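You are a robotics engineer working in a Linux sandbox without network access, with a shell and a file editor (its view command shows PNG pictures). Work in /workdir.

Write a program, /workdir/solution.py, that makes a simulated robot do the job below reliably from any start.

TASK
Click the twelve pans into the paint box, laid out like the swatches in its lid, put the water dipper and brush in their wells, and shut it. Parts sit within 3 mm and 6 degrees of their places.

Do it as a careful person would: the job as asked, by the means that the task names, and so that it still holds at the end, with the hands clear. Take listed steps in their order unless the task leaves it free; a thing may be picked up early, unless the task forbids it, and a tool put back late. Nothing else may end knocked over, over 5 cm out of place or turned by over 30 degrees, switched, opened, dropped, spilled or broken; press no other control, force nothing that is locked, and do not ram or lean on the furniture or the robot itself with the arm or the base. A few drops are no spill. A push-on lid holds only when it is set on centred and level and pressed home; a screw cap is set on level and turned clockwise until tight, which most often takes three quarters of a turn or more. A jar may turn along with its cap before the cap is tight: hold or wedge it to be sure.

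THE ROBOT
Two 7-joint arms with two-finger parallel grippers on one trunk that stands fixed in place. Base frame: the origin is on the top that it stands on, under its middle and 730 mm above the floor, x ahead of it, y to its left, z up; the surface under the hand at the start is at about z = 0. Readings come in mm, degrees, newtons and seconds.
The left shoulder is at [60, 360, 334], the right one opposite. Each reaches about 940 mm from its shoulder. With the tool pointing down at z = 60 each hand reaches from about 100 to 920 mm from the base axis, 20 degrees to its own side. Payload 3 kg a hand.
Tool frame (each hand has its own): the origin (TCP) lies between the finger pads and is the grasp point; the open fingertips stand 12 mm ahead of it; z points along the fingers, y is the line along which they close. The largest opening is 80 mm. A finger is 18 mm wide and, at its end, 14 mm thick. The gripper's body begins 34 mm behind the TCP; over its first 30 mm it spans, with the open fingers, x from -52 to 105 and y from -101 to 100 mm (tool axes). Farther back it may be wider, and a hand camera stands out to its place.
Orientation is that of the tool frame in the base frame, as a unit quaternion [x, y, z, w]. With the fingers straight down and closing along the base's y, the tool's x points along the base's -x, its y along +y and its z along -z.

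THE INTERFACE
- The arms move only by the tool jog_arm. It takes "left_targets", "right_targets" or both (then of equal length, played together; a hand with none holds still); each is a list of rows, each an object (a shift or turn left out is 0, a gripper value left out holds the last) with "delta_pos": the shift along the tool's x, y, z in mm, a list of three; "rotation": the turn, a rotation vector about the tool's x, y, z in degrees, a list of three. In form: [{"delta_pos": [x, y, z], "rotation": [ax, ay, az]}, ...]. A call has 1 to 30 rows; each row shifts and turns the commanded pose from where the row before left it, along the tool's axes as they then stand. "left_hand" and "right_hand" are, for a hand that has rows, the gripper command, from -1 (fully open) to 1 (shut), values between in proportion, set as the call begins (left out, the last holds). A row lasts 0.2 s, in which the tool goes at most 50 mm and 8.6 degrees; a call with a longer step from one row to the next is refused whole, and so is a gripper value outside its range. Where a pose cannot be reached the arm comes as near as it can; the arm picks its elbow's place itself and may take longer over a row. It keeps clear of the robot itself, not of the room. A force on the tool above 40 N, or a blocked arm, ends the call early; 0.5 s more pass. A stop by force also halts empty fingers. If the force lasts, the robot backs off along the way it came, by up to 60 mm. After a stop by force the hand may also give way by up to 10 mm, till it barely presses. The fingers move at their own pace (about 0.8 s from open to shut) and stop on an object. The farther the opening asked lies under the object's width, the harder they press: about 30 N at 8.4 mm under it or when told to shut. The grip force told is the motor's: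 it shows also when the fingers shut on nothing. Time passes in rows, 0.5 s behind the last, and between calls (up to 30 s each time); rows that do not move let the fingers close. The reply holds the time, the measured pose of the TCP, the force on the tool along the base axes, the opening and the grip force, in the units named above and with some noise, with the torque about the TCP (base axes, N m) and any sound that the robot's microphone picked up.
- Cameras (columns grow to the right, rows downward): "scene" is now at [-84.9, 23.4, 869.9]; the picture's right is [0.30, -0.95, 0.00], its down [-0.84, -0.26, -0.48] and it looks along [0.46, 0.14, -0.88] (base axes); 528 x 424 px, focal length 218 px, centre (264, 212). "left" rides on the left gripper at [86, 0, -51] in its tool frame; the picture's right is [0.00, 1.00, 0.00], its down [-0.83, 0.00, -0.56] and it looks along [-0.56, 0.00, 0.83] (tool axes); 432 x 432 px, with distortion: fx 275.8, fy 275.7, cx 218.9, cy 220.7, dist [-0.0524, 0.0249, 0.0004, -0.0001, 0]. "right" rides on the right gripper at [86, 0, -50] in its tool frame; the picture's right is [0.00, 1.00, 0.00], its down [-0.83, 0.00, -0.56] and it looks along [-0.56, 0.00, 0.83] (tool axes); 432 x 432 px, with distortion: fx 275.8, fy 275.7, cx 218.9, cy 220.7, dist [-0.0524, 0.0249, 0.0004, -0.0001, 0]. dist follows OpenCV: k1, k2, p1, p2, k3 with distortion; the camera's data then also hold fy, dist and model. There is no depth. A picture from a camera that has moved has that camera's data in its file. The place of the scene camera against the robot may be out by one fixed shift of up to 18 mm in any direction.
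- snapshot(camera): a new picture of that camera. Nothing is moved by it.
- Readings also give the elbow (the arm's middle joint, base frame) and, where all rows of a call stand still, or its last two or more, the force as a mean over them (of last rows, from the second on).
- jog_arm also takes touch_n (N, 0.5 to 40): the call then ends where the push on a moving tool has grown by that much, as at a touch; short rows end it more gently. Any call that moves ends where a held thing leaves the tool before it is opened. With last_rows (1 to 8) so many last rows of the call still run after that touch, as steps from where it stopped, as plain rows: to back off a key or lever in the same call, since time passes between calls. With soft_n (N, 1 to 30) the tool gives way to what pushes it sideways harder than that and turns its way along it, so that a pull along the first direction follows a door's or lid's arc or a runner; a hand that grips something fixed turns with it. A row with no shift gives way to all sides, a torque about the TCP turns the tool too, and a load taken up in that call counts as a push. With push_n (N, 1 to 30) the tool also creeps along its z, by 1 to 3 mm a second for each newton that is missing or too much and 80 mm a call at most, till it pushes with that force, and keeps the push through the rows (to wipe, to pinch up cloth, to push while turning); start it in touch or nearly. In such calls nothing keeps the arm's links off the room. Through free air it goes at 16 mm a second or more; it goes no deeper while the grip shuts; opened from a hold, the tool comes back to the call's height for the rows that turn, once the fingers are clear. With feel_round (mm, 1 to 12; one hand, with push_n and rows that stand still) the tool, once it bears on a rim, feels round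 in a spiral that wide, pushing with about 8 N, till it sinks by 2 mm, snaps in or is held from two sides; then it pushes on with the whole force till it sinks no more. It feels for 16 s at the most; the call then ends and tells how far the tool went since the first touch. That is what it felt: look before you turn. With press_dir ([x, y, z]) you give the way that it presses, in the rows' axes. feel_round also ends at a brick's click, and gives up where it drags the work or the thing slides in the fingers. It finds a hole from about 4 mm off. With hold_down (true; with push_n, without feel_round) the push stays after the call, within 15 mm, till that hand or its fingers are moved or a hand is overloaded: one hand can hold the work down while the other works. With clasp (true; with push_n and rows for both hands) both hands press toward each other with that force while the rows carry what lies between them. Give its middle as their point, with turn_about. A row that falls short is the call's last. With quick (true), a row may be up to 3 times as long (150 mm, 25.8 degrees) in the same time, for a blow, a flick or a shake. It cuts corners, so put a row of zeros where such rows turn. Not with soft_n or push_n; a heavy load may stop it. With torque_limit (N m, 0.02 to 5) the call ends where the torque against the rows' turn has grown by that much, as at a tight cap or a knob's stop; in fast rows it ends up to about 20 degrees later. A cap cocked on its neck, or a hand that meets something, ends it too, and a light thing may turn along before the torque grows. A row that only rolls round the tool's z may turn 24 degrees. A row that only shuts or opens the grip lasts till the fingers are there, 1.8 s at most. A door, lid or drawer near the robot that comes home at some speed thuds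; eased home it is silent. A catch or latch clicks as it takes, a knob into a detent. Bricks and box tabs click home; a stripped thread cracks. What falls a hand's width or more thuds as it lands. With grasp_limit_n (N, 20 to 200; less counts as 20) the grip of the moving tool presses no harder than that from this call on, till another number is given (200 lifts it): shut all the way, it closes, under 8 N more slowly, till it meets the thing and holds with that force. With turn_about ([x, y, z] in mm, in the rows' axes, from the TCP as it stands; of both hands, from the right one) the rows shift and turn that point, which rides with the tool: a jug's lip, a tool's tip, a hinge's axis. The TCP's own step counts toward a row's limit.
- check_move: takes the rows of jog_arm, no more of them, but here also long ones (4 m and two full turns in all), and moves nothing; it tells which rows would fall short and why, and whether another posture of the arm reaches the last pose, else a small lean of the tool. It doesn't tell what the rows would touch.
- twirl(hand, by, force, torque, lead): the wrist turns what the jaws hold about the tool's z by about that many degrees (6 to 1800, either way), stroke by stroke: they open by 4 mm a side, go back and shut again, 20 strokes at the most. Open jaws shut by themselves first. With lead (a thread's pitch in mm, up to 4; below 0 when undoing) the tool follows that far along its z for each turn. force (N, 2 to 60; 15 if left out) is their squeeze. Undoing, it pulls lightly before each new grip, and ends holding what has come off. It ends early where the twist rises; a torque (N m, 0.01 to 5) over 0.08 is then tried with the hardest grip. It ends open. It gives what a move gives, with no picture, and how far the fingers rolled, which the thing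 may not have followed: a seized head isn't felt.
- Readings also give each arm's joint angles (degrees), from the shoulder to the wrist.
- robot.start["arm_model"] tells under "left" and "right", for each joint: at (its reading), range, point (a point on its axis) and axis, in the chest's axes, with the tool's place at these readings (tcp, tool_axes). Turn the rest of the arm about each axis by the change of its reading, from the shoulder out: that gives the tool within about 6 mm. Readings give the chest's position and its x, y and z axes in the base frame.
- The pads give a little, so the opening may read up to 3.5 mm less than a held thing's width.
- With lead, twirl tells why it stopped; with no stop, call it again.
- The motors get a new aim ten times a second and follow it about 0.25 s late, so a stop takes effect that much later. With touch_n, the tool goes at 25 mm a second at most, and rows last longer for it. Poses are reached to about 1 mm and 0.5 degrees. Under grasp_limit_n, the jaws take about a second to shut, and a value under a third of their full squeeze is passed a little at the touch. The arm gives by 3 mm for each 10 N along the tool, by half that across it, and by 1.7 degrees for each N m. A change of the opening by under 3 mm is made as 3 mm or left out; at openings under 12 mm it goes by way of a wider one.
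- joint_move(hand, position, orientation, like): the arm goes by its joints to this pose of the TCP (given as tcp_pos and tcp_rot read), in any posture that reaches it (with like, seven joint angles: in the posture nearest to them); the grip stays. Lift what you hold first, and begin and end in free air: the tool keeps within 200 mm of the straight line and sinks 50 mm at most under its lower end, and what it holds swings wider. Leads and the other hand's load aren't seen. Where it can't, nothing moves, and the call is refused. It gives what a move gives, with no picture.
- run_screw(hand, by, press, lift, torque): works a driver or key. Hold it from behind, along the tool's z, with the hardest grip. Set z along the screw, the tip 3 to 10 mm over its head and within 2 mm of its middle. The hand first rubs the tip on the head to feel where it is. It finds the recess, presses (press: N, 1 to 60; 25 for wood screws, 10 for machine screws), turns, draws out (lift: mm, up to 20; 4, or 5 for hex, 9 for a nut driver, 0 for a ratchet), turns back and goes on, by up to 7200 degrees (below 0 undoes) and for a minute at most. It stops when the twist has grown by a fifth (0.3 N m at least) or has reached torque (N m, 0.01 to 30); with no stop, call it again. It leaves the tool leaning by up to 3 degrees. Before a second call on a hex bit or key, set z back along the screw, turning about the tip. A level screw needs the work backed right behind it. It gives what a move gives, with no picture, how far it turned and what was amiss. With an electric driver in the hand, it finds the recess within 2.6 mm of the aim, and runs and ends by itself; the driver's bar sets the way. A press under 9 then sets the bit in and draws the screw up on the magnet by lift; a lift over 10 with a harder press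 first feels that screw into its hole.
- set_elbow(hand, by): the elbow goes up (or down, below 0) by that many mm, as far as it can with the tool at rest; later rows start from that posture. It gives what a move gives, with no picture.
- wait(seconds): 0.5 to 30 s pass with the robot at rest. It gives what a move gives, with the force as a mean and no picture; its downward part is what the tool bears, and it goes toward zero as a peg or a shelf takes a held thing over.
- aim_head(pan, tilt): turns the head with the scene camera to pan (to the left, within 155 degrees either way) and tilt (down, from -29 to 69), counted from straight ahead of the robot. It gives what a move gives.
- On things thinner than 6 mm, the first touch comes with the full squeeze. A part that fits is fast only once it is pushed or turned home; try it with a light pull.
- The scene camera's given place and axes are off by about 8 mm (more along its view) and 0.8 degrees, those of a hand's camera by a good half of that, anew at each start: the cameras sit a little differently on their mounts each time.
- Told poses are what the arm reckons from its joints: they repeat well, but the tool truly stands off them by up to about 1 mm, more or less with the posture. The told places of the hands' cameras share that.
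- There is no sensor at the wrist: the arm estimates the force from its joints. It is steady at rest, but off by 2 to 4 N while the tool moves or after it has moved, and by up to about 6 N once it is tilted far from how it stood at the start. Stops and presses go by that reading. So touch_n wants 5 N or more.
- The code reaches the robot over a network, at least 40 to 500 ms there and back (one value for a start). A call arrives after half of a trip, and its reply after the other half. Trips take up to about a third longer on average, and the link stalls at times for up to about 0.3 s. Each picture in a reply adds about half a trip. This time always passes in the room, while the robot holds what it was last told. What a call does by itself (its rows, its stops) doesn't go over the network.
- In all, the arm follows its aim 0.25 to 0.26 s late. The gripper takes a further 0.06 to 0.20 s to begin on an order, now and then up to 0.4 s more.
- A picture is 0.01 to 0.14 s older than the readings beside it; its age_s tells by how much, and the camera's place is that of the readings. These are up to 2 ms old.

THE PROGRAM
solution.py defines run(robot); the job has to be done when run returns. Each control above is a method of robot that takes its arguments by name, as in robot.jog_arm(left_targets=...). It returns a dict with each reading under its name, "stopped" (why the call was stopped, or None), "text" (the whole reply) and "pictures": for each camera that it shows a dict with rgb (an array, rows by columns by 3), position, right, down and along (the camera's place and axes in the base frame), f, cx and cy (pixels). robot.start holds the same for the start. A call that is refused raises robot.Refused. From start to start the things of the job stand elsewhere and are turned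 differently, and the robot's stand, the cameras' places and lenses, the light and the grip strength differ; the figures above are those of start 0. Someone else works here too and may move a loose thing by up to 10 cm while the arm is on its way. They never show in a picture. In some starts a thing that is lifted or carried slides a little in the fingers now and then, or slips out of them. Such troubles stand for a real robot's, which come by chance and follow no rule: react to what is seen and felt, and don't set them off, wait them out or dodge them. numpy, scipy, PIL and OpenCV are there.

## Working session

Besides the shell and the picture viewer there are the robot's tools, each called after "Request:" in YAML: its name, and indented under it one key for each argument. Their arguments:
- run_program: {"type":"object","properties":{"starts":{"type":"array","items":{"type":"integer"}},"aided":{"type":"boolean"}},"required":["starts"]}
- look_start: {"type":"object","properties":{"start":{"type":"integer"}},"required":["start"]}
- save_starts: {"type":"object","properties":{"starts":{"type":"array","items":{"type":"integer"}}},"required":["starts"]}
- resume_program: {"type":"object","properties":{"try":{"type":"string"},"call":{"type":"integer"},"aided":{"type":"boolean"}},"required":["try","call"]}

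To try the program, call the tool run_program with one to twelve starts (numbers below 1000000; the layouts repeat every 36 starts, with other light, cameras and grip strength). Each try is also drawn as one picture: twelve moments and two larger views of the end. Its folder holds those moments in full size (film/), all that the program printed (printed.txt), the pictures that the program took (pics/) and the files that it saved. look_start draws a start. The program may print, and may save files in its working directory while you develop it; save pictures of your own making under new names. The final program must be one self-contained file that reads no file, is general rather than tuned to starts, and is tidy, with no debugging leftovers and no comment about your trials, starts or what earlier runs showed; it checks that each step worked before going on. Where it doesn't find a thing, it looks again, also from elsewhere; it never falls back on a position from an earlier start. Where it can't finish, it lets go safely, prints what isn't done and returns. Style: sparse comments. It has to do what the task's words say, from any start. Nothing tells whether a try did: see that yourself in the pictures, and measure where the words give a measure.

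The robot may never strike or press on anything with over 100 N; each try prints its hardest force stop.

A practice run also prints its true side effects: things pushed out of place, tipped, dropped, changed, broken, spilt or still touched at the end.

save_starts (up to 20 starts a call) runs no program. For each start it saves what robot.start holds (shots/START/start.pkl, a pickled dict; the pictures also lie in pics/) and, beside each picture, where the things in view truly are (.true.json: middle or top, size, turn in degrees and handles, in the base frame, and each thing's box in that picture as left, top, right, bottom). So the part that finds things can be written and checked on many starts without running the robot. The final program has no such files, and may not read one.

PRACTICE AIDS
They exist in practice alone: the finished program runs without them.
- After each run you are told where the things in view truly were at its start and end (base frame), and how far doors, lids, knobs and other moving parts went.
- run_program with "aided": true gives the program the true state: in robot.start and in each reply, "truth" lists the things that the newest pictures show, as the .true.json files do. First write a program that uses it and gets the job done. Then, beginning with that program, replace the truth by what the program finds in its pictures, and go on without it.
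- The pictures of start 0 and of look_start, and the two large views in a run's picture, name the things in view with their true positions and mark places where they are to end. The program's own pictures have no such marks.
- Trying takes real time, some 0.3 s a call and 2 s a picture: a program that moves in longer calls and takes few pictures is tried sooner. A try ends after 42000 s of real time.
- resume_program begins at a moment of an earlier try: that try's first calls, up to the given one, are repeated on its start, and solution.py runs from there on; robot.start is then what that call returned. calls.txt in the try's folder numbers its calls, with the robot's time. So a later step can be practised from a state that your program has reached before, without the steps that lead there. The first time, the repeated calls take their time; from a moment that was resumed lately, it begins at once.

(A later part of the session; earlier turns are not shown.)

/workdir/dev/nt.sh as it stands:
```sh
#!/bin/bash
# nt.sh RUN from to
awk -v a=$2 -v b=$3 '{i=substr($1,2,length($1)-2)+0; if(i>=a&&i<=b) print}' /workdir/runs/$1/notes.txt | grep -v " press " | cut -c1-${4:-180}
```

Request:
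run_program:
  starts: [40,41,42,43,44,45,46,48]

```text
start 40: the program ran to its end; ended at 893 s after 678 calls; force stops 0; side effects: none; picture: runs/020_start40/film.png
truly, at the start (base frame, mm): paint box middle [450.0, 100.0, 15.0], turned -180.0 degrees; water dipper middle [187.0, -38.0, 17.0], turned 50.0 degrees; watercolor brush middle [686.0, -13.0, 14.0], turned 133.0 degrees; yellow paint pan middle [334.0, 306.0, 7.0], turned 86.0 degrees; orange paint pan middle [198.0, 221.0, 7.0], turned 151.0 degrees; red paint pan middle [193.0, 159.0, 15.0], turned -15.0 degrees; pink paint pan middle [609.0, 256.0, 7.0], turned -31.0 degrees; purple paint pan middle [131.0, 87.0, 15.0], turned -116.0 degrees; blue paint pan middle [634.0, 93.0, 15.0], turned 44.0 degrees; teal paint pan middle [105.0, 148.0, 15.0], turned 64.0 degrees; green paint pan middle [552.0, 245.0, 7.0], turned -133.0 degrees; beige paint pan middle [761.0, 133.0, 15.0], turned 100.0 degrees; brown paint pan middle [485.0, 226.0, 7.0], turned -162.0 degrees; gray paint pan middle [826.0, 65.0, 15.0], turned 103.0 degrees; black paint pan middle [290.0, 78.0, 15.0], turned 173.0 degrees; paint box lid middle [450.0, -35.0, 46.0], turned to 150.0 degrees (shut 0.0, open 150.0)
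truly, at the end (base frame, mm): paint box middle [451.0, 100.0, 15.0], turned 180.0 degrees; water dipper middle [377.0, 78.0, 26.0], turned -41.0 degrees; watercolor brush middle [450.0, 149.0, 23.0], turned 180.0 degrees; yellow paint pan middle [529.0, 56.0, 24.0], turned -180.0 degrees; orange paint pan middle [505.0, 56.0, 24.0], turned 180.0 degrees; red paint pan middle [482.0, 56.0, 24.0], turned 0.0 degrees; pink paint pan middle [458.0, 56.0, 24.0], turned 0.0 degrees; purple paint pan middle [435.0, 56.0, 24.0], turned 0.0 degrees; blue paint pan middle [411.0, 56.0, 24.0], turned 0.0 degrees; teal paint pan middle [529.0, 106.0, 24.0], turned 180.0 degrees; green paint pan middle [505.0, 106.0, 24.0], turned 180.0 degrees; beige paint pan middle [482.0, 106.0, 24.0], turned 180.0 degrees; brown paint pan middle [458.0, 106.0, 24.0], turned -180.0 degrees; gray paint pan middle [435.0, 106.0, 24.0], turned -180.0 degrees; black paint pan middle [411.0, 106.0, 24.0], turned -180.0 degrees; paint box lid middle [451.0, 101.0, 35.0], turned to -0.0 degrees (shut 0.0, open 150.0)
truly, parts that move: paint box lid turns from 0 (shut) to 150 (open) degrees: 150 at the start, -0 to 150 on the way, -0 at the end
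The paint box is filled and shut.
cpu 63 s, wall 1206 s, 679 calls, 84 pictures

start 41: the program ran to its end; ended at 813 s after 648 calls; force stops 0; side effects: none; picture: runs/020_start41/film.png
truly, at the start (base frame, mm): paint box middle [450.0, 100.0, 15.0], turned -180.0 degrees; water dipper middle [224.0, -20.0, 17.0], turned 136.0 degrees; watercolor brush middle [708.0, -22.0, 14.0], turned -40.0 degrees; yellow paint pan middle [242.0, 71.0, 15.0], turned 148.0 degrees; orange paint pan middle [184.0, 70.0, 15.0], turned 11.0 degrees; red paint pan middle [230.0, 188.0, 10.0], turned 120.0 degrees; pink paint pan middle [632.0, 245.0, 7.0], turned 103.0 degrees; purple paint pan middle [222.0, 280.0, 7.0], turned -18.0 degrees; blue paint pan middle [505.0, 289.0, 7.0], turned -104.0 degrees; teal paint pan middle [86.0, 96.0, 15.0], turned -61.0 degrees; green paint pan middle [448.0, 236.0, 7.0], turned -21.0 degrees; beige paint pan middle [799.0, 167.0, 15.0], turned 70.0 degrees; brown paint pan middle [523.0, 246.0, 7.0], turned 66.0 degrees; gray paint pan middle [760.0, 86.0, 15.0], turned -179.0 degrees; black paint pan middle [371.0, 259.0, 7.0], turned -35.0 degrees; paint box lid middle [450.0, -35.0, 46.0], turned to 150.0 degrees (shut 0.0, open 150.0)
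truly, at the end (base frame, mm): paint box middle [451.0, 100.0, 15.0], turned 180.0 degrees; water dipper middle [377.0, 78.0, 26.0], turned 62.0 degrees; watercolor brush middle [450.0, 149.0, 23.0], turned 180.0 degrees; yellow paint pan middle [528.0, 56.0, 24.0], turned 179.0 degrees; orange paint pan middle [505.0, 56.0, 24.0], turned -180.0 degrees; red paint pan middle [481.0, 56.0, 24.0], turned 0.0 degrees; pink paint pan middle [458.0, 56.0, 24.0], turned 180.0 degrees; purple paint pan middle [434.0, 56.0, 24.0], turned 0.0 degrees; blue paint pan middle [411.0, 56.0, 24.0], turned -180.0 degrees; teal paint pan middle [529.0, 106.0, 24.0], turned 0.0 degrees; green paint pan middle [505.0, 106.0, 24.0], turned 0.0 degrees; beige paint pan middle [482.0, 106.0, 24.0], turned 0.0 degrees; brown paint pan middle [458.0, 106.0, 24.0], turned 0.0 degrees; gray paint pan middle [435.0, 106.0, 24.0], turned -180.0 degrees; black paint pan middle [411.0, 106.0, 24.0], turned 180.0 degrees; paint box lid middle [451.0, 101.0, 35.0], turned to -0.0 degrees (shut 0.0, open 150.0)
truly, parts that move: paint box lid turns from 0 (shut) to 150 (open) degrees: 150 at the start, -0 to 150 on the way, -0 at the end
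The paint box is filled and shut.
cpu 68 s, wall 1126 s, 649 calls, 80 pictures

start 42: the program ran to its end; ended at 913 s after 667 calls; force stops 0; side effects: none; picture: runs/020_start42/film.png
truly, at the start (base frame, mm): paint box middle [450.0, 100.0, 15.0], turned -180.0 degrees; water dipper middle [137.0, -17.0, 17.0], turned -46.0 degrees; watercolor brush middle [739.0, -64.0, 14.0], turned 109.0 degrees; yellow paint pan middle [362.0, 198.0, 7.0], turned -16.0 degrees; orange paint pan middle [163.0, 113.0, 15.0], turned 177.0 degrees; red paint pan middle [213.0, 58.0, 15.0], turned -177.0 degrees; pink paint pan middle [582.0, 242.0, 7.0], turned 179.0 degrees; purple paint pan middle [181.0, 278.0, 7.0], turned 166.0 degrees; blue paint pan middle [637.0, 91.0, 15.0], turned -160.0 degrees; teal paint pan middle [67.0, 96.0, 14.0], turned -120.0 degrees; green paint pan middle [658.0, 154.0, 15.0], turned 73.0 degrees; beige paint pan middle [736.0, 165.0, 15.0], turned 38.0 degrees; brown paint pan middle [495.0, 210.0, 7.0], turned 62.0 degrees; gray paint pan middle [723.0, 220.0, 7.0], turned 66.0 degrees; black paint pan middle [282.0, 61.0, 15.0], turned 1.0 degrees; paint box lid middle [450.0, -35.0, 46.0], turned to 150.0 degrees (shut 0.0, open 150.0)
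truly, at the end (base frame, mm): paint box middle [451.0, 100.0, 15.0], turned -180.0 degrees; water dipper middle [378.0, 78.0, 26.0], turned 11.0 degrees; watercolor brush middle [449.0, 149.0, 23.0], turned -180.0 degrees; yellow paint pan middle [529.0, 56.0, 24.0], turned 0.0 degrees; orange paint pan middle [505.0, 56.0, 24.0], turned -180.0 degrees; red paint pan middle [482.0, 56.0, 24.0], turned 180.0 degrees; pink paint pan middle [458.0, 56.0, 24.0], turned 180.0 degrees; purple paint pan middle [435.0, 56.0, 24.0], turned 180.0 degrees; blue paint pan middle [411.0, 56.0, 24.0], turned 180.0 degrees; teal paint pan middle [529.0, 106.0, 24.0], turned 0.0 degrees; green paint pan middle [505.0, 106.0, 24.0], turned 0.0 degrees; beige paint pan middle [482.0, 106.0, 24.0], turned 0.0 degrees; brown paint pan middle [458.0, 106.0, 24.0], turned 0.0 degrees; gray paint pan middle [435.0, 106.0, 24.0], turned 0.0 degrees; black paint pan middle [411.0, 106.0, 24.0], turned 1.0 degrees; paint box lid middle [451.0, 101.0, 35.0], turned to -0.0 degrees (shut 0.0, open 150.0)
truly, parts that move: paint box lid turns from 0 (shut) to 150 (open) degrees: 150 at the start, -0 to 150 on the way, -0 at the end
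The paint box is filled and shut.
cpu 62 s, wall 1211 s, 668 calls, 82 pictures

start 43: the program ran to its end; ended at 1178 s after 833 calls; force stops 0; side effects: none; picture: runs/020_start43/film.png
truly, at the start (base frame, mm): paint box middle [550.0, 150.0, 15.0], turned -180.0 degrees; water dipper middle [305.0, -21.0, 17.0], turned 156.0 degrees; watercolor brush middle [767.0, -29.0, 14.0], turned 176.0 degrees; yellow paint pan middle [522.0, 308.0, 7.0], turned 82.0 degrees; orange paint pan middle [247.0, 129.0, 15.0], turned 103.0 degrees; red paint pan middle [179.0, 131.0, 15.0], turned 115.0 degrees; pink paint pan middle [795.0, 139.0, 15.0], turned 135.0 degrees; purple paint pan middle [329.0, 286.0, 7.0], turned -48.0 degrees; blue paint pan middle [624.0, 324.0, 7.0], turned 88.0 degrees; teal paint pan middle [313.0, 338.0, 7.0], turned 76.0 degrees; green paint pan middle [678.0, 259.0, 7.0], turned 28.0 degrees; beige paint pan middle [865.0, 106.0, 15.0], turned 163.0 degrees; brown paint pan middle [711.0, 379.0, 7.0], turned -31.0 degrees; gray paint pan middle [836.0, 233.0, 12.0], turned -45.0 degrees; black paint pan middle [390.0, 128.0, 15.0], turned 173.0 degrees; paint box lid middle [550.0, 15.0, 46.0], turned to 150.0 degrees (shut 0.0, open 150.0)
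truly, at the end (base frame, mm): paint box middle [551.0, 150.0, 15.0], turned -180.0 degrees; water dipper middle [478.0, 128.0, 26.0], turned 40.0 degrees; watercolor brush middle [551.0, 199.0, 23.0], turned -180.0 degrees; yellow paint pan middle [629.0, 106.0, 24.0], turned 0.0 degrees; orange paint pan middle [606.0, 106.0, 24.0], turned -180.0 degrees; red paint pan middle [582.0, 106.0, 24.0], turned -180.0 degrees; pink paint pan middle [559.0, 106.0, 24.0], turned -180.0 degrees; purple paint pan middle [535.0, 106.0, 24.0], turned 0.0 degrees; blue paint pan middle [512.0, 106.0, 24.0], turned 0.0 degrees; teal paint pan middle [629.0, 156.0, 24.0], turned 0.0 degrees; green paint pan middle [605.0, 156.0, 24.0], turned 0.0 degrees; beige paint pan middle [582.0, 156.0, 24.0], turned 0.0 degrees; brown paint pan middle [558.0, 156.0, 24.0], turned 0.0 degrees; gray paint pan middle [535.0, 156.0, 24.0], turned 180.0 degrees; black paint pan middle [511.0, 156.0, 24.0], turned 180.0 degrees; paint box lid middle [551.0, 151.0, 35.0], turned to -0.0 degrees (shut 0.0, open 150.0)
truly, parts that move: paint box lid turns from 0 (shut) to 150 (open) degrees: 150 at the start, -0 to 150 on the way, -0 at the end
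Trying again: the part slipped out of the fingers.
Trying again: the part slipped out of the fingers.
Trying again: the part slipped out of the fingers.
The paint box is filled and shut.
cpu 86 s, wall 1496 s, 834 calls, 107 pictures

start 44: the program ran to its end; ended at 924 s after 752 calls; force stops 0; side effects: none; picture: runs/020_start44/film.png
truly, at the start (base frame, mm): paint box middle [450.0, 100.0, 15.0], turned -180.0 degrees; water dipper middle [109.0, 50.0, 17.0], turned -77.0 degrees; watercolor brush middle [698.0, -50.0, 14.0], turned 151.0 degrees; yellow paint pan middle [321.0, 97.0, 15.0], turned -81.0 degrees; orange paint pan middle [81.0, 146.0, 15.0], turned -7.0 degrees; red paint pan middle [230.0, 219.0, 7.0], turned -176.0 degrees; pink paint pan middle [697.0, 270.0, 7.0], turned 91.0 degrees; purple paint pan middle [206.0, 279.0, 7.0], turned -72.0 degrees; blue paint pan middle [662.0, 134.0, 15.0], turned 176.0 degrees; teal paint pan middle [166.0, 182.0, 12.0], turned 1.0 degrees; green paint pan middle [614.0, 187.0, 11.0], turned 89.0 degrees; beige paint pan middle [814.0, 61.0, 15.0], turned -42.0 degrees; brown paint pan middle [702.0, 148.0, 15.0], turned 144.0 degrees; gray paint pan middle [735.0, 67.0, 15.0], turned 94.0 degrees; paint box lid middle [450.0, -35.0, 46.0], turned to 150.0 degrees (shut 0.0, open 150.0); yellow t-shirt middle [947.0, 20.0, 33.0], its own corners (two of the hem, then the upper outer ends) [[931.0, -28.0, 1.0], [935.0, 38.0, 1.0], [930.0, 105.0, 1.0], [986.0, -44.0, 1.0]], the middle of its top edge [944.0, 63.0, 40.0], 18% lying open
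truly, at the end (base frame, mm): paint box middle [451.0, 100.0, 15.0], turned 180.0 degrees; water dipper middle [377.0, 78.0, 26.0], turned 167.0 degrees; watercolor brush middle [450.0, 149.0, 23.0], turned 180.0 degrees; yellow paint pan middle [529.0, 56.0, 24.0], turned 0.0 degrees; orange paint pan middle [505.0, 56.0, 24.0], turned 0.0 degrees; red paint pan middle [482.0, 56.0, 24.0], turned 180.0 degrees; pink paint pan middle [458.0, 56.0, 24.0], turned 0.0 degrees; purple paint pan middle [435.0, 56.0, 24.0], turned 0.0 degrees; blue paint pan middle [411.0, 56.0, 24.0], turned 180.0 degrees; teal paint pan middle [529.0, 106.0, 24.0], turned 180.0 degrees; green paint pan middle [505.0, 106.0, 24.0], turned 180.0 degrees; beige paint pan middle [482.0, 106.0, 24.0], turned 0.0 degrees; brown paint pan middle [458.0, 106.0, 24.0], turned -180.0 degrees; gray paint pan middle [435.0, 106.0, 24.0], turned 0.0 degrees; black paint pan middle [411.0, 106.0, 24.0], turned 180.0 degrees; paint box lid middle [451.0, 101.0, 35.0], turned to -0.0 degrees (shut 0.0, open 150.0)
truly, parts that move: paint box lid turns from 0 (shut) to 150 (open) degrees: 150 at the start, -0 to 150 on the way, -0 at the end
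Trying again: the part slipped out of the fingers.
Trying again: the part slipped out of the fingers.
The paint box is filled and shut.
cpu 70 s, wall 1241 s, 753 calls, 94 pictures

start 45: the program ran to its end; ended at 885 s after 719 calls; force stops 0; side effects: none; picture: runs/020_start45/film.png
truly, at the start (base frame, mm): paint box middle [550.0, 100.0, 15.0], turned -180.0 degrees; water dipper middle [192.0, 9.0, 17.0], turned -14.0 degrees; watercolor brush middle [785.0, -43.0, 14.0], turned -62.0 degrees; yellow paint pan middle [445.0, 227.0, 7.0], turned -126.0 degrees; orange paint pan middle [211.0, 231.0, 7.0], turned 45.0 degrees; red paint pan middle [192.0, 76.0, 15.0], turned 129.0 degrees; pink paint pan middle [747.0, 133.0, 15.0], turned -106.0 degrees; purple paint pan middle [308.0, 117.0, 15.0], turned -19.0 degrees; blue paint pan middle [683.0, 301.0, 7.0], turned -62.0 degrees; teal paint pan middle [261.0, 245.0, 7.0], turned 71.0 degrees; green paint pan middle [557.0, 201.0, 7.0], turned 22.0 degrees; beige paint pan middle [827.0, 232.0, 7.0], turned -103.0 degrees; brown paint pan middle [690.0, 241.0, 7.0], turned 147.0 degrees; gray paint pan middle [913.0, 182.0, 12.0], turned 134.0 degrees; black paint pan middle [403.0, 72.0, 15.0], turned 43.0 degrees; paint box lid middle [550.0, -35.0, 46.0], turned to 150.0 degrees (shut 0.0, open 150.0)
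truly, at the end (base frame, mm): paint box middle [551.0, 100.0, 15.0], turned -180.0 degrees; water dipper middle [478.0, 78.0, 26.0], turned -105.0 degrees; watercolor brush middle [551.0, 149.0, 23.0], turned 180.0 degrees; yellow paint pan middle [629.0, 56.0, 24.0], turned -180.0 degrees; orange paint pan middle [605.0, 56.0, 24.0], turned 0.0 degrees; red paint pan middle [582.0, 56.0, 24.0], turned -180.0 degrees; pink paint pan middle [558.0, 56.0, 24.0], turned -180.0 degrees; purple paint pan middle [535.0, 56.0, 24.0], turned 0.0 degrees; blue paint pan middle [511.0, 56.0, 24.0], turned -180.0 degrees; teal paint pan middle [629.0, 106.0, 24.0], turned 180.0 degrees; green paint pan middle [605.0, 106.0, 24.0], turned 0.0 degrees; beige paint pan middle [582.0, 106.0, 24.0], turned -180.0 degrees; brown paint pan middle [558.0, 106.0, 24.0], turned -180.0 degrees; gray paint pan middle [535.0, 106.0, 24.0], turned 180.0 degrees; black paint pan middle [511.0, 106.0, 24.0], turned 0.0 degrees; paint box lid middle [551.0, 101.0, 35.0], turned to -0.0 degrees (shut 0.0, open 150.0)
truly, parts that move: paint box lid turns from 0 (shut) to 150 (open) degrees: 150 at the start, -0 to 150 on the way, -0 at the end
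Trying again: the dipper does not lie as it did.
Trying again: the brush does not lie as it did.
The paint box is filled and shut.
cpu 59 s, wall 1196 s, 720 calls, 90 pictures

start 46: the program ran to its end; ended at 988 s after 814 calls; force stops 0; side effects: none; picture: runs/020_start46/film.png
truly, at the start (base frame, mm): paint box middle [550.0, 100.0, 15.0], turned -180.0 degrees; water dipper middle [179.0, 49.0, 17.0], turned -125.0 degrees; watercolor brush middle [799.0, -68.0, 14.0], turned 118.0 degrees; yellow paint pan middle [462.0, 247.0, 7.0], turned -89.0 degrees; orange paint pan middle [307.0, 154.0, 15.0], turned 135.0 degrees; red paint pan middle [174.0, 277.0, 7.0], turned -138.0 degrees; pink paint pan middle [699.0, 280.0, 7.0], turned -123.0 degrees; purple paint pan middle [284.0, 106.0, 15.0], turned 130.0 degrees; blue paint pan middle [735.0, 80.0, 15.0], turned -15.0 degrees; teal paint pan middle [207.0, 109.0, 15.0], turned -5.0 degrees; green paint pan middle [622.0, 224.0, 7.0], turned -94.0 degrees; beige paint pan middle [890.0, 72.0, 15.0], turned -154.0 degrees; brown paint pan middle [781.0, 154.0, 15.0], turned -84.0 degrees; gray paint pan middle [898.0, 262.0, 7.0], turned 67.0 degrees; black paint pan middle [401.0, 237.0, 7.0], turned -29.0 degrees; paint box lid middle [550.0, -35.0, 46.0], turned to 150.0 degrees (shut 0.0, open 150.0)
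truly, at the end (base frame, mm): paint box middle [551.0, 100.0, 15.0], turned 180.0 degrees; water dipper middle [478.0, 77.0, 26.0], turned 159.0 degrees; watercolor brush middle [550.0, 149.0, 23.0], turned 180.0 degrees; yellow paint pan middle [629.0, 56.0, 24.0], turned 0.0 degrees; orange paint pan middle [605.0, 56.0, 24.0], turned 180.0 degrees; red paint pan middle [582.0, 56.0, 24.0], turned 0.0 degrees; pink paint pan middle [558.0, 56.0, 24.0], turned -180.0 degrees; purple paint pan middle [535.0, 56.0, 24.0], turned -180.0 degrees; blue paint pan middle [511.0, 56.0, 24.0], turned 0.0 degrees; teal paint pan middle [629.0, 106.0, 24.0], turned 0.0 degrees; green paint pan middle [605.0, 106.0, 24.0], turned 180.0 degrees; beige paint pan middle [582.0, 106.0, 24.0], turned 0.0 degrees; brown paint pan middle [558.0, 106.0, 24.0], turned 180.0 degrees; gray paint pan middle [535.0, 106.0, 24.0], turned 0.0 degrees; black paint pan middle [511.0, 106.0, 24.0], turned 0.0 degrees; paint box lid middle [551.0, 101.0, 35.0], turned to -0.0 degrees (shut 0.0, open 150.0)
truly, parts that move: paint box lid turns from 0 (shut) to 150 (open) degrees: 150 at the start, -0 to 150 on the way, -0 at the end
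Trying again: the part slipped out of the fingers.
Trying again: the part slipped out of the fingers.
Trying again: the colour of a pan is in doubt.
Trying again: the part slipped out of the fingers.
Trying again: the dipper does not lie as it did.
The paint box is filled and shut.
cpu 91 s, wall 1329 s, 815 calls, 113 pictures

start 48: the program ran to its end; ended at 998 s after 715 calls; force stops 0; side effects: none; picture: runs/020_start48/film.png
truly, at the start (base frame, mm): paint box middle [550.0, 100.0, 15.0], turned -180.0 degrees; water dipper middle [251.0, 14.0, 17.0], turned -92.0 degrees; watercolor brush middle [840.0, 22.0, 14.0], turned 165.0 degrees; yellow paint pan middle [495.0, 303.0, 7.0], turned -62.0 degrees; orange paint pan middle [325.0, 139.0, 15.0], turned -128.0 degrees; red paint pan middle [276.0, 216.0, 7.0], turned -121.0 degrees; pink paint pan middle [710.0, 280.0, 7.0], turned 146.0 degrees; purple paint pan middle [178.0, 74.0, 15.0], turned 81.0 degrees; blue paint pan middle [750.0, 111.0, 15.0], turned -5.0 degrees; teal paint pan middle [244.0, 82.0, 15.0], turned 71.0 degrees; green paint pan middle [614.0, 303.0, 7.0], turned -167.0 degrees; beige paint pan middle [876.0, 242.0, 7.0], turned 80.0 degrees; brown paint pan middle [622.0, 212.0, 7.0], turned -106.0 degrees; gray paint pan middle [838.0, 117.0, 15.0], turned 169.0 degrees; black paint pan middle [407.0, 132.0, 15.0], turned -28.0 degrees; paint box lid middle [550.0, -35.0, 46.0], turned to 150.0 degrees (shut 0.0, open 150.0)
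truly, at the end (base frame, mm): paint box middle [551.0, 100.0, 15.0], turned -180.0 degrees; water dipper middle [477.0, 77.0, 26.0], turned 178.0 degrees; watercolor brush middle [551.0, 148.0, 23.0], turned -180.0 degrees; yellow paint pan middle [629.0, 56.0, 24.0], turned 0.0 degrees; orange paint pan middle [605.0, 56.0, 24.0], turned 0.0 degrees; red paint pan middle [582.0, 56.0, 24.0], turned 0.0 degrees; pink paint pan middle [558.0, 56.0, 24.0], turned -180.0 degrees; purple paint pan middle [535.0, 56.0, 24.0], turned -180.0 degrees; blue paint pan middle [511.0, 56.0, 24.0], turned 0.0 degrees; teal paint pan middle [629.0, 106.0, 24.0], turned -180.0 degrees; green paint pan middle [605.0, 106.0, 24.0], turned 180.0 degrees; beige paint pan middle [582.0, 106.0, 24.0], turned 0.0 degrees; brown paint pan middle [558.0, 106.0, 24.0], turned -179.0 degrees; gray paint pan middle [535.0, 106.0, 24.0], turned 0.0 degrees; black paint pan middle [511.0, 106.0, 24.0], turned 0.0 degrees; paint box lid middle [551.0, 101.0, 35.0], turned to -0.0 degrees (shut 0.0, open 150.0)
truly, parts that move: paint box lid turns from 0 (shut) to 150 (open) degrees: 150 at the start, -0 to 150 on the way, -0 at the end
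Trying again: the part slipped out of the fingers.
Trying again: the part slipped out of the fingers.
The paint box is filled and shut.
cpu 75 s, wall 1328 s, 716 calls, 94 pictures
```

```bash
cd /workdir; python3 dev/rep.py 020 2>&1 | grep -v "PRINT The paint\|PRINT cpu" | cut -c1-150; grep -h -B1 "does not lie" runs/020_start4[56]/notes.txt | cut -c1-160
```

```text
== 020_start40
   out of reach 0   min track 0.82, max press 21, snaps 12, set downs 6
== 020_start41
   [238] grasp right FETCH [ -6.49  -0.03  10.07   0.   150.     0.  ] cost 15.60 lean 6.72 [ 71.   31.8   3.  116.7 -11.4  36.6 -36.
   out of reach 0   min track 0.82, max press 20, snaps 12, set downs 4
== 020_start42
   out of reach 0   min track 0.83, max press 23, snaps 12, set downs 5
== 020_start43
   [104] PRINT Trying again: the part slipped out of the fingers.
   [131] STOW pan 0 inf [576.06 212.98  28.88] 0 t 198.70
   [150] STOW pan 0 inf [333.15 138.87  14.58] 0 t 229.10
   [310] PRINT Trying again: the part slipped out of the fingers.
   [556]    call joint_move ['heard: thud', 'stopped (left hand): the held thing left the tool; the commanded pose is now the measure
   [556] PRINT Trying again: the part slipped out of the fingers.
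   [818]   seated 0 [ 0.09  0.14 -0.17 -0.26 -0.71  0.15] [31.95  0.42]
   out of reach 0   min track 0.84, max press 24, snaps 12, set downs 9
== 020_start44
   [647] PRINT Trying again: the part slipped out of the fingers.
   [700] PRINT Trying again: the part slipped out of the fingers.
   out of reach 0   min track 0.84, max press 21, snaps 12, set downs 7
== 020_start45
   [602] PRINT Trying again: the dipper does not lie as it did.
   [667] PRINT Trying again: the brush does not lie as it did.
   [704]   seated 0 [ 0.06  0.2   0.07 -0.28 -0.23 -0.06] [26.55  0.3 ]
   out of reach 0   min track 0.84, max press 24, snaps 12, set downs 6
== 020_start46
   [101] PRINT Trying again: the part slipped out of the fingers.
   [236] PRINT Trying again: the part slipped out of the fingers.
   [244] STOW pan None inf [532.18 238.77   9.02] 1 t 294.70
   [244] PRINT Trying again: the colour of a pan is in doubt.
   [606] PRINT Trying again: the part slipped out of the fingers.
   [714] PRINT Trying again: the dipper does not lie as it did.
   [755] grasp right direct [  2.    0.    9.7   0.  180.    0. ] cost 2.00 lean 0.00 [ 26.4  70.5 -10.2  45.7  10.5  64.4 -99.3]
   out of reach 0   min track 0.85, max press 25, snaps 12, set downs 5
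== 020_start48
   [170] PRINT Trying again: the part slipped out of the fingers.
   [389] PRINT Trying again: the part slipped out of the fingers.
   [400] STOW pan 8 inf [867.05 238.07   6.51] 0 t 557.70
   out of reach 0   min track 0.83, max press 24, snaps 12, set downs 5
[602]   hover [ 0.04  0.02 -0.01 -0.02 -0.01  0.  ] 0.30 [762.35 235.93  17.03]
[602] PRINT Trying again: the dipper does not lie as it did.
--
[667]   hover [-0.02  0.38 -0.27  0.    0.06 -0.03] 0.28 [280.2  -35.32  15.05]
[667] PRINT Trying again: the brush does not lie as it did.
--
[714]   hover [-0.09 -0.16 -0.16  0.56 -0.02  0.  ] 0.37 [531.48 284.59  17.1 ]
[714] PRINT Trying again: the dipper does not lie as it did.
```

```bash
cd /workdir && ls runs/020_start45/; for a in "020_start45 590 622" "020_start45 645 690" "020_start46 236 246" "020_start46 700 735"; do echo "-- $a"; dev/nt.sh $a 150 | grep -v "track box\|above\|  top \|  touch\|  held"; done
```

```text
calls.txt
film
film.png
log.pkl
notes.txt
pics
printed.txt
solution.py
-- 020_start45 590 622
[593]   seated 1 [-0.13 -0.   -0.01 -0.03  0.07  0.17] [79.95  0.79]
[596]   place dipper [762.35 235.95  17.07] tilt 90 ev 44 m 0.43 1 1
[596] STOW dipper 12 0.00 [762.35 235.95  17.07] 0 t 724.60
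[599] grasp left FETCH [ -6.47   0.     2.68 149.66  -0.   100.  ] cost 17.25 lean 22.50 [  4.3  42.8   3.8 106.2 -30.6  10.1  35.6]
[602]   hover [ 0.04  0.02 -0.01 -0.02 -0.01  0.  ] 0.30 [762.35 235.93  17.03]
[602] PRINT Trying again: the dipper does not lie as it did.
[610]   place dipper [192.11   9.09  16.93] tilt 0 ev 302 m 0.72 1 3
[610] STOW dipper 12 0.00 [192.11   9.09  16.93] 0 t 740.50
[614] grasp left direct [  0.     0.    11.   127.28 127.28   0.  ] cost 0.00 lean 0.00 [ 65.1   8.5   3.7 159.8  -1.6  11.8 -19.3]
[617]   hover [ 0.12  0.04 -0.16 -0.01 -0.05 -0.03] 0.75 [192.23   9.14  16.77]
[620]   gripped 32.30 34.00 [ 0.32  0.04 -0.06]
-- 020_start45 645 690
[647]   hover [ 0.42 -0.1   0.12 -0.    0.04 -0.03] 0.57 [785.23 -42.57  13.99]
[650]   gripped 11.90 12.50 [ 0.25  0.04 -0.18]
[655] set down [280.   -35.    15.32] lean -9.00 tilt 1.38
[662] STOW brush 13 0.00 [280.   -35.    15.32] 0 t 807.00
[664] grasp left direct [-14.    0.    9.7   0.  180.    0. ] cost 0.00 lean 1.38 [ 36.6  17.9  19.2 145.5 -14.3  18.3 -81.6]
[667]   hover [-0.02  0.38 -0.27  0.    0.06 -0.03] 0.28 [280.2  -35.32  15.05]
[667] PRINT Trying again: the brush does not lie as it did.
[676]   place brush [281.26 -35.54  13.4 ] tilt 0 ev 108 m 0.47 1 0
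[676] STOW brush 13 0.00 [281.26 -35.54  13.4 ] 0 t 822.20
[678] grasp left direct [-14.    0.    9.7   0.  180.    0. ] cost 0.00 lean 0.01 [ 41.8  17.8  14.6 145.2 -13.8  17.9 -81.7]
[681]   hover [ 0.68 -0.71  0.52 -0.    0.12  0.36] 0.49 [280.31 -35.26  13.92]
[684]   gripped 11.90 12.50 [0.24 0.06 0.19]
-- 020_start46 236 246
[236]    call jog_arm ['stopped in row 4 (left hand): the held thing left the tool; the commanded pose is now the measured one']
[236] PRINT Trying again: the part slipped out of the fingers.
[244]   place pan [532.18 238.77   9.02] tilt 24 ev 67 m 0.44 1 1
[244]   place dipper [561.74 270.66  16.96] tilt 90 ev 40 m 0.44 1 0
[244]   place dipper [526.74 274.76  16.99] tilt 90 ev 28 m 0.41 1 0
[244]   place dipper [562.71 226.08  17.01] tilt 90 ev 38 m 0.45 1 0
[244]   place pan [470.34 271.71  13.76] tilt 61 ev 30 m 0.42 1 0
[244]   place pan [470.76 316.15  13.69] tilt 62 ev 24 m 0.31 1 0
[244] STOW pan None inf [532.18 238.77   9.02] 1 t 294.70
[244] PRINT Trying again: the colour of a pan is in doubt.
-- 020_start46 700 735
[702]   seated 2 [-0.03  0.03 -0.14  0.27 -0.77  0.  ] [81.87  0.79]
[707]   place dipper [531.32 284.44  17.01] tilt 90 ev 41 m 0.45 1 1
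[707] STOW dipper 12 0.00 [531.32 284.44  17.01] 0 t 843.70
[711] grasp left FETCH [ -6.94   0.     0.91 135.33  -0.   118.68] cost 18.75 lean 7.50 [ 12.8  18.5  -3.1 146.5   0.4   7.5   7.5]
[714]   hover [-0.09 -0.16 -0.16  0.56 -0.02  0.  ] 0.37 [531.48 284.59  17.1 ]
[714] PRINT Trying again: the dipper does not lie as it did.
[722]   place dipper [179.03  49.14  16.56] tilt 0 ev 304 m 0.61 1 3
[722] STOW dipper 12 0.00 [179.03  49.14  16.56] 0 t 860.20
[726] grasp left direct [  0.     0.    11.   142.8  109.58   0.  ] cost 0.00 lean 0.00 [ 67.7   4.5   0.9 167.2  -1.8   8.2 -33.7]
[729]   hover [ 0.03  0.06  0.05 -0.05  0.06  0.12] 0.61 [179.06  49.2   16.61]
[732]   gripped 32.60 34.00 [ 0.08 -0.18 -0.17]
```

```bash
cd /workdir && ls && wc -l src/*.py && cat dev/build.sh && cat src/e_scene.py
```

```text
dev
pics
runs
shots
solution.py
src
start0
v
  215 src/a_geometry.py
  305 src/b_arm.py
  287 src/c_vision.py
  245 src/d_parts.py
  310 src/e_scene.py
  555 src/f_job.py
 1917 total
#!/bin/bash
cd /workdir
python3 - "$1" <<'P'
import sys,glob,re
s='\n\n\n'.join(open(f).read().strip('\n') for f in sorted(glob.glob('src/*.py')))+'\n'
if sys.argv[1]=='final': s=''.join(l for l in s.splitlines(True) if not l.rstrip().endswith('#D'))
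else: s+=open('dev/hook.py').read()
if sys.argv[1] not in('dev','final'): s+=open('dev/%s.py'%sys.argv[1]).read()
open('solution.py','w').write(s); compile(s,'solution.py','exec'); print(len(s.splitlines()),'lines')
P
# The scene

Seat = collections.namedtuple('Seat', 'shape pose')
SEATS = [Seat(shape, pose(p=(*xy, shape.half[2] - WELL_DEPTH)))
         for shape, xy in [(PAN, well) for well in WELLS] + [(DIPPER, DIPPER_WELL), (BRUSH, GROOVE)]]
SURVEYS = (((200, 230), (400, 270), (600, 270), (800, 250), (800, 10), (600, 10), (400, 10), (190, 20)),
           ((130, 110), (250, 340), (500, 340), (730, 330), (880, 160), (700, 110), (720, -70), (490, -50),
            (320, 140), (260, -70)))
MATCH = 0.36


def contents(box, filled):
    return [SEATS[k].shape.block(box @ SEATS[k].pose) for k in filled]


class Part:
    def __init__(self, shape, T=None, colours=()):
        self.shape, self.pose, self.colours = shape, T, list(colours)
        self.views, self.failures = [], 0


class Scene:
    """What is known of the box and the loose parts, and the looking that keeps it true."""

    def __init__(self, robot):
        self.arm = Arm(robot, 'left', self.obstacles)
        self.camera = Camera(robot, self.arm)
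        self.board = self.box = self.swatches = None
        self.lid_angle = LID_OPEN
        self.parts, self.filled, self.leads = [], set(), []
        self.surveys, self.headings = itertools.cycle(SURVEYS), itertools.count(0, 40)

    def furniture(self):
        """The table, the board, and the room kept clear for the leaflet and the rags beside it."""
        table = block((-300, -600, -50), (1300, 700, 0))
        if self.board is None:
            return [table, block((0, -150, 0), (1000, 450, 100)), block((150, -500, 0), (900, -200, 280))]
        leaflet = self.board @ pose(turn(EX, -60), (0, -BOARD_HALF[1] - 10, -BOARD_HEIGHT))
        return [table, block((*-BOARD_HALF, -BOARD_HEIGHT), (*BOARD_HALF, 0), self.board),
                block((-270, -305, -20), (310, 0, 0), leaflet), block((410, -90, 0), (600, 110, 55), self.board)]

    def box_blocks(self):
        if self.box is None:
            return []
        return [base_block(self.box)] + lid_blocks(self.box, self.lid_angle) + contents(self.box, self.filled)

    def loose_blocks(self, but=None, grow=0.0):
        return [part.shape.block(part.pose, grow) for part in self.parts if part is not but]

    def obstacles(self, but=None):
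        return np.array(self.furniture() + self.box_blocks() + self.loose_blocks(but, 1.0))

    def occluders(self, but=None):
        return np.array(list(ROBOT_FEET) + self.box_blocks() + self.loose_blocks(but))

    def out_of_the_way(self, points):
        """How far points lie outside the ring in which the left hand works with ease."""
        return np.maximum(np.abs(norm((points - self.arm.model.shoulder) * LEVEL) - 520) - 170, 0)

    def trays(self):
        """The frames of the deck and of the open lid's inside."""
        return self.box, lid_frame(self.box, LID_OPEN) @ pose(p=(0, LID_LENGTH / 2, LID_WALL - LID_DEPTH))

    def on_box(self, point):
        return any(beyond(tray, BOX_HALF, point) < 0 and apply(inv(tray), point)[2] > -3 for tray in self.trays())

    def lies_in(self, part, k):
        off = inv(self.box @ SEATS[k].pose) @ part.pose
        axis = 0 if part.shape is BRUSH else 2
        return norm(off[:3, 3]) < 1.5 and angle_between(off[:3, axis], np.eye(3)[axis]) < 6

    def supports(self, point):
        """Frames on the surfaces that a part near this point may rest on."""
        deck, lid = self.trays()
        off_board, off_deck = beyond(self.board, BOARD_HALF, point), beyond(deck, BOX_HALF, point)
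        if off_deck > 8 and self.on_box(point):
            levels = [(lid, 0), (lid, 3)]
        else:
            ground = [(self.board, -BOARD_HEIGHT)] * int(off_board > -12) + [(self.board, 0)] * int(off_board < 8)
            levels = ground * int(off_deck > -10) + [(deck, z) for z in (-4.5, -2, 0, 8)] * int(off_deck <= 8)
        return [frame @ pose(p=(*apply(inv(frame), point)[:2], z)) for frame, z in levels]

    def missing(self):
        """The shapes that have a free seat for which no likely part is known."""
        served = {k for part, (k, doubt) in self.seats_for_parts().items()
                  if (doubt < 3 or not part.colours) and part.failures < 4}
        return [shape for shape in (PAN, DIPPER, BRUSH) if set(self.free_seats(shape)) - served]

    def free_seats(self, shape):
        return [k for k, seat in enumerate(SEATS) if seat.shape is shape and k not in self.filled]

    def look(self, target, distance, toward=EZ, roll=None):
        """A list of one picture of the target, taken from about that way; empty if out of reach."""
        leans = [(0, 0)] + list(itertools.product((15, 30, 45), range(0, 360, 45)))
        framings = ((1.0, 0), (1.35, 0), (1.0, 20))
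        lean, heading, spin, farther, aside = np.array(
            [(*a, r, *b) for a, r, b in itertools.product(leans, range(0, 360, 30), framings)], float).T
        R = swing(EZ, toward) @ turn(EZ, heading) @ turn(EY, lean) @ turn(EZ, spin - heading)
        eyes = target + R[:, :, 2] * distance * farther[:, None]
        goals = pose(R @ DOWN @ turn(EX, -aside), eyes) @ inv(self.camera.mount)
        costs = lean / 3 + (farther - 1) * 20 + aside / 8
        if roll is not None:
            costs += np.abs((spin - roll + 180) % 360 - 180) / 5
        if self.arm.begin_any(goals[:, None], costs, self.arm.body(), self.obstacles(), 16.0) is None:
            note('no look', target)  #D
            return []
        return [self.camera.shoot()]

    def look_round(self, target, distance, heading=0):
        ways = turn(EZ, heading + np.arange(0, 360, 120)) @ turn(EY, 30) @ EZ
        return [view for way in ways for view in self.look(target, distance, way)]

    def survey(self):
        return [view for xy in next(self.surveys) for view in self.look(np.r_[xy, 0.0], 290)]

    def explore(self):
        views = []
        for _ in range(4):
            views += self.survey()
            box, match = find_box(views)
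            note('box', box is not None and untwist(box), match)  #D
            if match < 0.5:
                continue
            self.box, self.board = box, find_board(views)
            close = self.measure_box()
            if np.median([fit_box([view], self.box, ())[1] for view in close]) > 0.6 and self.read_lid():
                for view in views:
                    view.place(self.camera)
                self.board = find_board(views)
                note('box', untwist(self.box), 'corr', untwist(self.camera.correction), np.array([fit_box([v], self.box, ())[1] for v in close]), 'board', untwist(self.board))  #D
                return self.review(views + close)
            views, self.board, self.camera.correction = [], None, np.eye(4)
        raise Trouble('the open paint box with its swatches was not found')

    def measure_box(self):
        """Take pictures from all round the box, and fit its pose and the camera's seat to them."""
        centre, views = self.box[:3, 3], []
        for roll in (0, 120, 240):
            views += self.look(centre, 190, EZ, roll)
        for heading in (0, 120, 240):
            views += self.look(centre, 180, turn(EZ, heading) @ turn(EY, 35) @ EZ, heading - 90)
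        self.box = calibrate(self.camera, views, self.box)
        return views

    def read_lid(self):
        lid = lid_frame(self.box, LID_OPEN)
        for distance, lean in ((230, 0.5), (280, 0.0), (200, 1.0), (320, 0.5)):
            for view in self.look(apply(lid, SWATCHES.mean(0)), distance, swing(EZ, lid[:3, 2], lean) @ EZ):
                self.swatches = read_swatches(view, self.box)
                if self.swatches is not None:
                    return True
        return False

    def track_box(self, view):
        """Follow a small shift of the box; False if it was gone and had to be looked for."""
        for spans in ((4, 2.5, 2), (30, 16, 8, 4, 2.5, 2)):
            box, match = fit_box([view], self.box, spans, self.filled, 3.0)
            note('  track box', untwist(inv(self.box) @ box), match)  #D
            if match > (0.3 if norm(untwist(inv(self.box) @ box)) < 1.5 else 0.62):
                self.box = box
                return True
        self.arm.move(self.arm.lifted(self.arm.command, 130))
        for attempt in range(3):
            views = self.survey() if attempt else self.look(self.box[:3, 3], 330)
            box, match = find_box(views, self.filled)
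            note('regain box', match, box is not None and untwist(inv(self.box) @ box))  #D
            if match > 0.55:
                self.box = box
                return False
        raise Trouble('the paint box was not found again')

    def check_box(self):
        for view in self.look(self.box[:3, 3], 210):
            self.track_box(view)

    def showing(self, views, point, part=None):
        """The nearest views in which a place or part is plain to see; on the box one is too few."""
        around = point + 9 * RING[::9] if part is None else apply(part.pose, 0.8 * part.shape.half * RING[::9])
        occluders = self.occluders(part)
        seen = [view for view in views if view.shows(view.project(around), 8).all()
                and angle_between(view.eye - point, EZ) < 62
                and not hidden(view.eye, point + 6 * EZ, occluders, 1.0)]
        if len(seen) == 1 and self.on_box(point):
            return []
        return sorted(seen, key=lambda view: norm(view.eye - point))[:3]

    def search(self, views, part, point):
        """The best resting pose for a part near a point."""
        shape, occluders, supports = part.shape, self.occluders(part), self.supports(point)
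        R, span, axes = shape.attitudes, np.arange(-7.5, 8, 1.5), supports[0][:3, :3]
        poses = np.concatenate([support @ pose(R, shape.depth(R)[:, None] * EZ) for support in supports])
        sigmas = (9, 9, 1.0, 3, 3, 20) if shape is BRUSH else (9, 9, 1.0, 12, 12, 20)
        fit = search_part(views, shape, poses, grid(span, span, [0]) @ axes.T, sigmas, occluders, axes)
        R, centre = fit.pose[:3, :3], fit.pose[:3, 3]
        if shape is BRUSH:
            side = unit(np.cross(EZ, R[:, 0]))
            R = np.c_[R[:, 0], side, np.cross(R[:, 0], side)]
            blue = sample(blueness(views[0]), views[0].project(apply(pose(R, centre), HANDLE))).mean()
            fit = Fit(pose(R, centre), fit.evidence, fit.match * (blue > 0.5))
        upward = max(np.r_[R.T, -R.T], key=lambda axis: dot(axis, axes[:, 2]))
        if fit.match < 0.1 or angle_between(upward, axes[:, 2]) > 10:
            return fit
        R, sight = swing(upward, axes[:, 2]) @ R, centre - views[0].eye
        rise = min((dot(support[:3, 3] - centre, axes[:, 2]) + shape.depth(axes.T @ R) for support in supports),
                   key=abs)
        flat = fit_part(views, shape, pose(R, centre + sight * rise / dot(sight, axes[:, 2])),
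                        (3, 3, 0.4, 0.1, 0.1, 5), occluders, axes)
        return fit if shape is BRUSH and fit.evidence > 1.25 * flat.evidence + 10 else flat

    def borne_out(self, part, T, views):
        fit = fit_part(views, part.shape, T, (0.3, 0.3, 0.3, 1, 1, 1), self.occluders(part), reaches=(1.5, 1, 1))
        return fit.match > MATCH - 0.06

    def place(self, part, views, point, least=25):
        """Fit a part to new views, and to its earlier ones if it has lain still; False if it is not there."""
        fit = self.search(views + part.views, part, point)
        moved = part.views and not all(self.borne_out(part, fit.pose, some) for some in (views, part.views))
        if moved:
            fit = self.search(views, part, point)
        if fit.match > 0.28 or part.pose is not None: note('  place', part.shape.name, fit.pose[:3, 3], 'tilt %.0f ev %.0f m %.2f' % (angle_between(fit.pose[:3, 2], EZ), *fit[1:]), len(views), len(part.views))  #D
        if fit.match < MATCH or fit.evidence < least * len(views):
            return False
        if moved:
            part.views, part.colours = [], []
        part.pose, part.views = fit.pose, (views + part.views)[:3]
        if part.shape is PAN:
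            part.colours += [colour_costs(view, part.pose, self.swatches) for view in views
                             if angle_between(view.eye - part.pose[:3, 3], part.pose[:3, 2]) < 68]
        return True

    def discover(self, views, point, shapes, wary=True):
        """List a new part near a point; wells and swatches look much like pans, so they ask for more."""
        seen = self.showing(views, point)
        if not seen or any(distance_to(point, b[None]) < 5 for b in self.loose_blocks()):
            return
        least = 45 if wary and self.on_box(point) else 25
        for part in map(Part, shapes):
            if self.free_seats(part.shape) and self.place(part, seen, point, least):
                others = np.array(self.loose_blocks() + contents(self.box, self.filled) + list(ROBOT_FEET))
                if clearance(part.shape.block(part.pose)[None, None], others)[0] > -3.5:
                    return self.parts.append(part)

    def review(self, views, sought=None):
        """Bring the list of loose parts up to date; one view tells only of the sought part that it is gone."""
        if not views:
            return
        for part in list(self.parts):
            seen = self.showing(views, part.pose[:3, 3], part)
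            if seen and not self.place(part, seen, part.pose[:3, 3]) and (part is sought or len(seen) > 1):
                self.parts.remove(part)
                self.leads.append(part.pose[:3, 3])
        fixed = list(ROBOT_FEET) + self.box_blocks()
        if BRUSH in self.missing():
            for point in find_handle(views, 13.0, fixed):
                self.discover(views, point, [BRUSH])
        for _, xy in find_spots(views, fixed):
            self.discover(views, np.r_[xy, 13.0], [PAN, DIPPER])

    def search_tray(self, tray, wary=True):
        """Look for a part that has come to lie on the deck or in the lid."""
        views = self.look_round(tray[:3, 3], 190, next(self.headings))
        if BRUSH in self.missing():
            for point in find_handle(views, tray[2, 3] + 9, ()):
                self.discover(views, point, [BRUSH])
        finds = []
        for shape in set(self.missing()) - {BRUSH}:
            for point in apply(tray, grid(np.linspace(-98, 98, 14), np.linspace(-68, 68, 10), [9])):
                seen = self.showing(views, point)
                if seen:
                    finds.append((self.search(seen, Part(shape), point), shape))
        note('tray', *['%s %.0f %.2f;' % (f.pose[:3, 3].round(), f.evidence, f.match) for f, _ in sorted(finds, key=lambda find: -find[0].evidence)[:5]])  #D
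        for fit, shape in sorted(finds, key=lambda find: -find[0].evidence):
            if shape in self.missing() and fit.match > MATCH and fit.evidence > 50:
                self.discover(views, fit.pose[:3, 3], [shape], wary)

    def strike_off(self, k):
        self.filled.remove(k)
        self.leads.append((self.box @ SEATS[k].pose)[:3, 3])

    def follow_leads(self):
        """Look for missing parts round the places where they were last."""
        leads, self.leads = self.leads, []
        for near in reversed(leads):
            if self.missing():
                self.review(self.look(near, 240))
            if self.missing():
                self.review(self.look_round(near, 240))
            for tray in sorted(self.trays(), key=lambda tray: beyond(tray, BOX_HALF, near)):
                if self.missing() and beyond(tray, BOX_HALF, near) < 60:
                    self.search_tray(tray)

    def search_everywhere(self, wary):
        self.check_box()
        for _ in SURVEYS:
            if self.missing():
                self.review(self.survey())
        for tray in self.trays():
            if self.missing():
                self.search_tray(tray, wary)

    def seats_for_parts(self):
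        """Match the loose parts to the free seats, the pans by colour: {part: (seat, doubt)}."""
        matches = {part: (self.free_seats(part.shape)[0], 0.0) for part in self.parts
                   if part.shape is not PAN and self.free_seats(part.shape)}
        pans, seats = [part for part in self.parts if part.shape is PAN], self.free_seats(PAN)
        if pans and seats:
            costs = np.array([np.mean(pan.colours or [np.full(len(WELLS), 3.0)], axis=0) for pan in pans])
            for i, j in zip(*linear_sum_assignment(costs[:, seats])):
                matches[pans[i]] = seats[j], costs[i, seats[j]] - costs[i].min() if pans[i].colours else np.inf
        return matches
```

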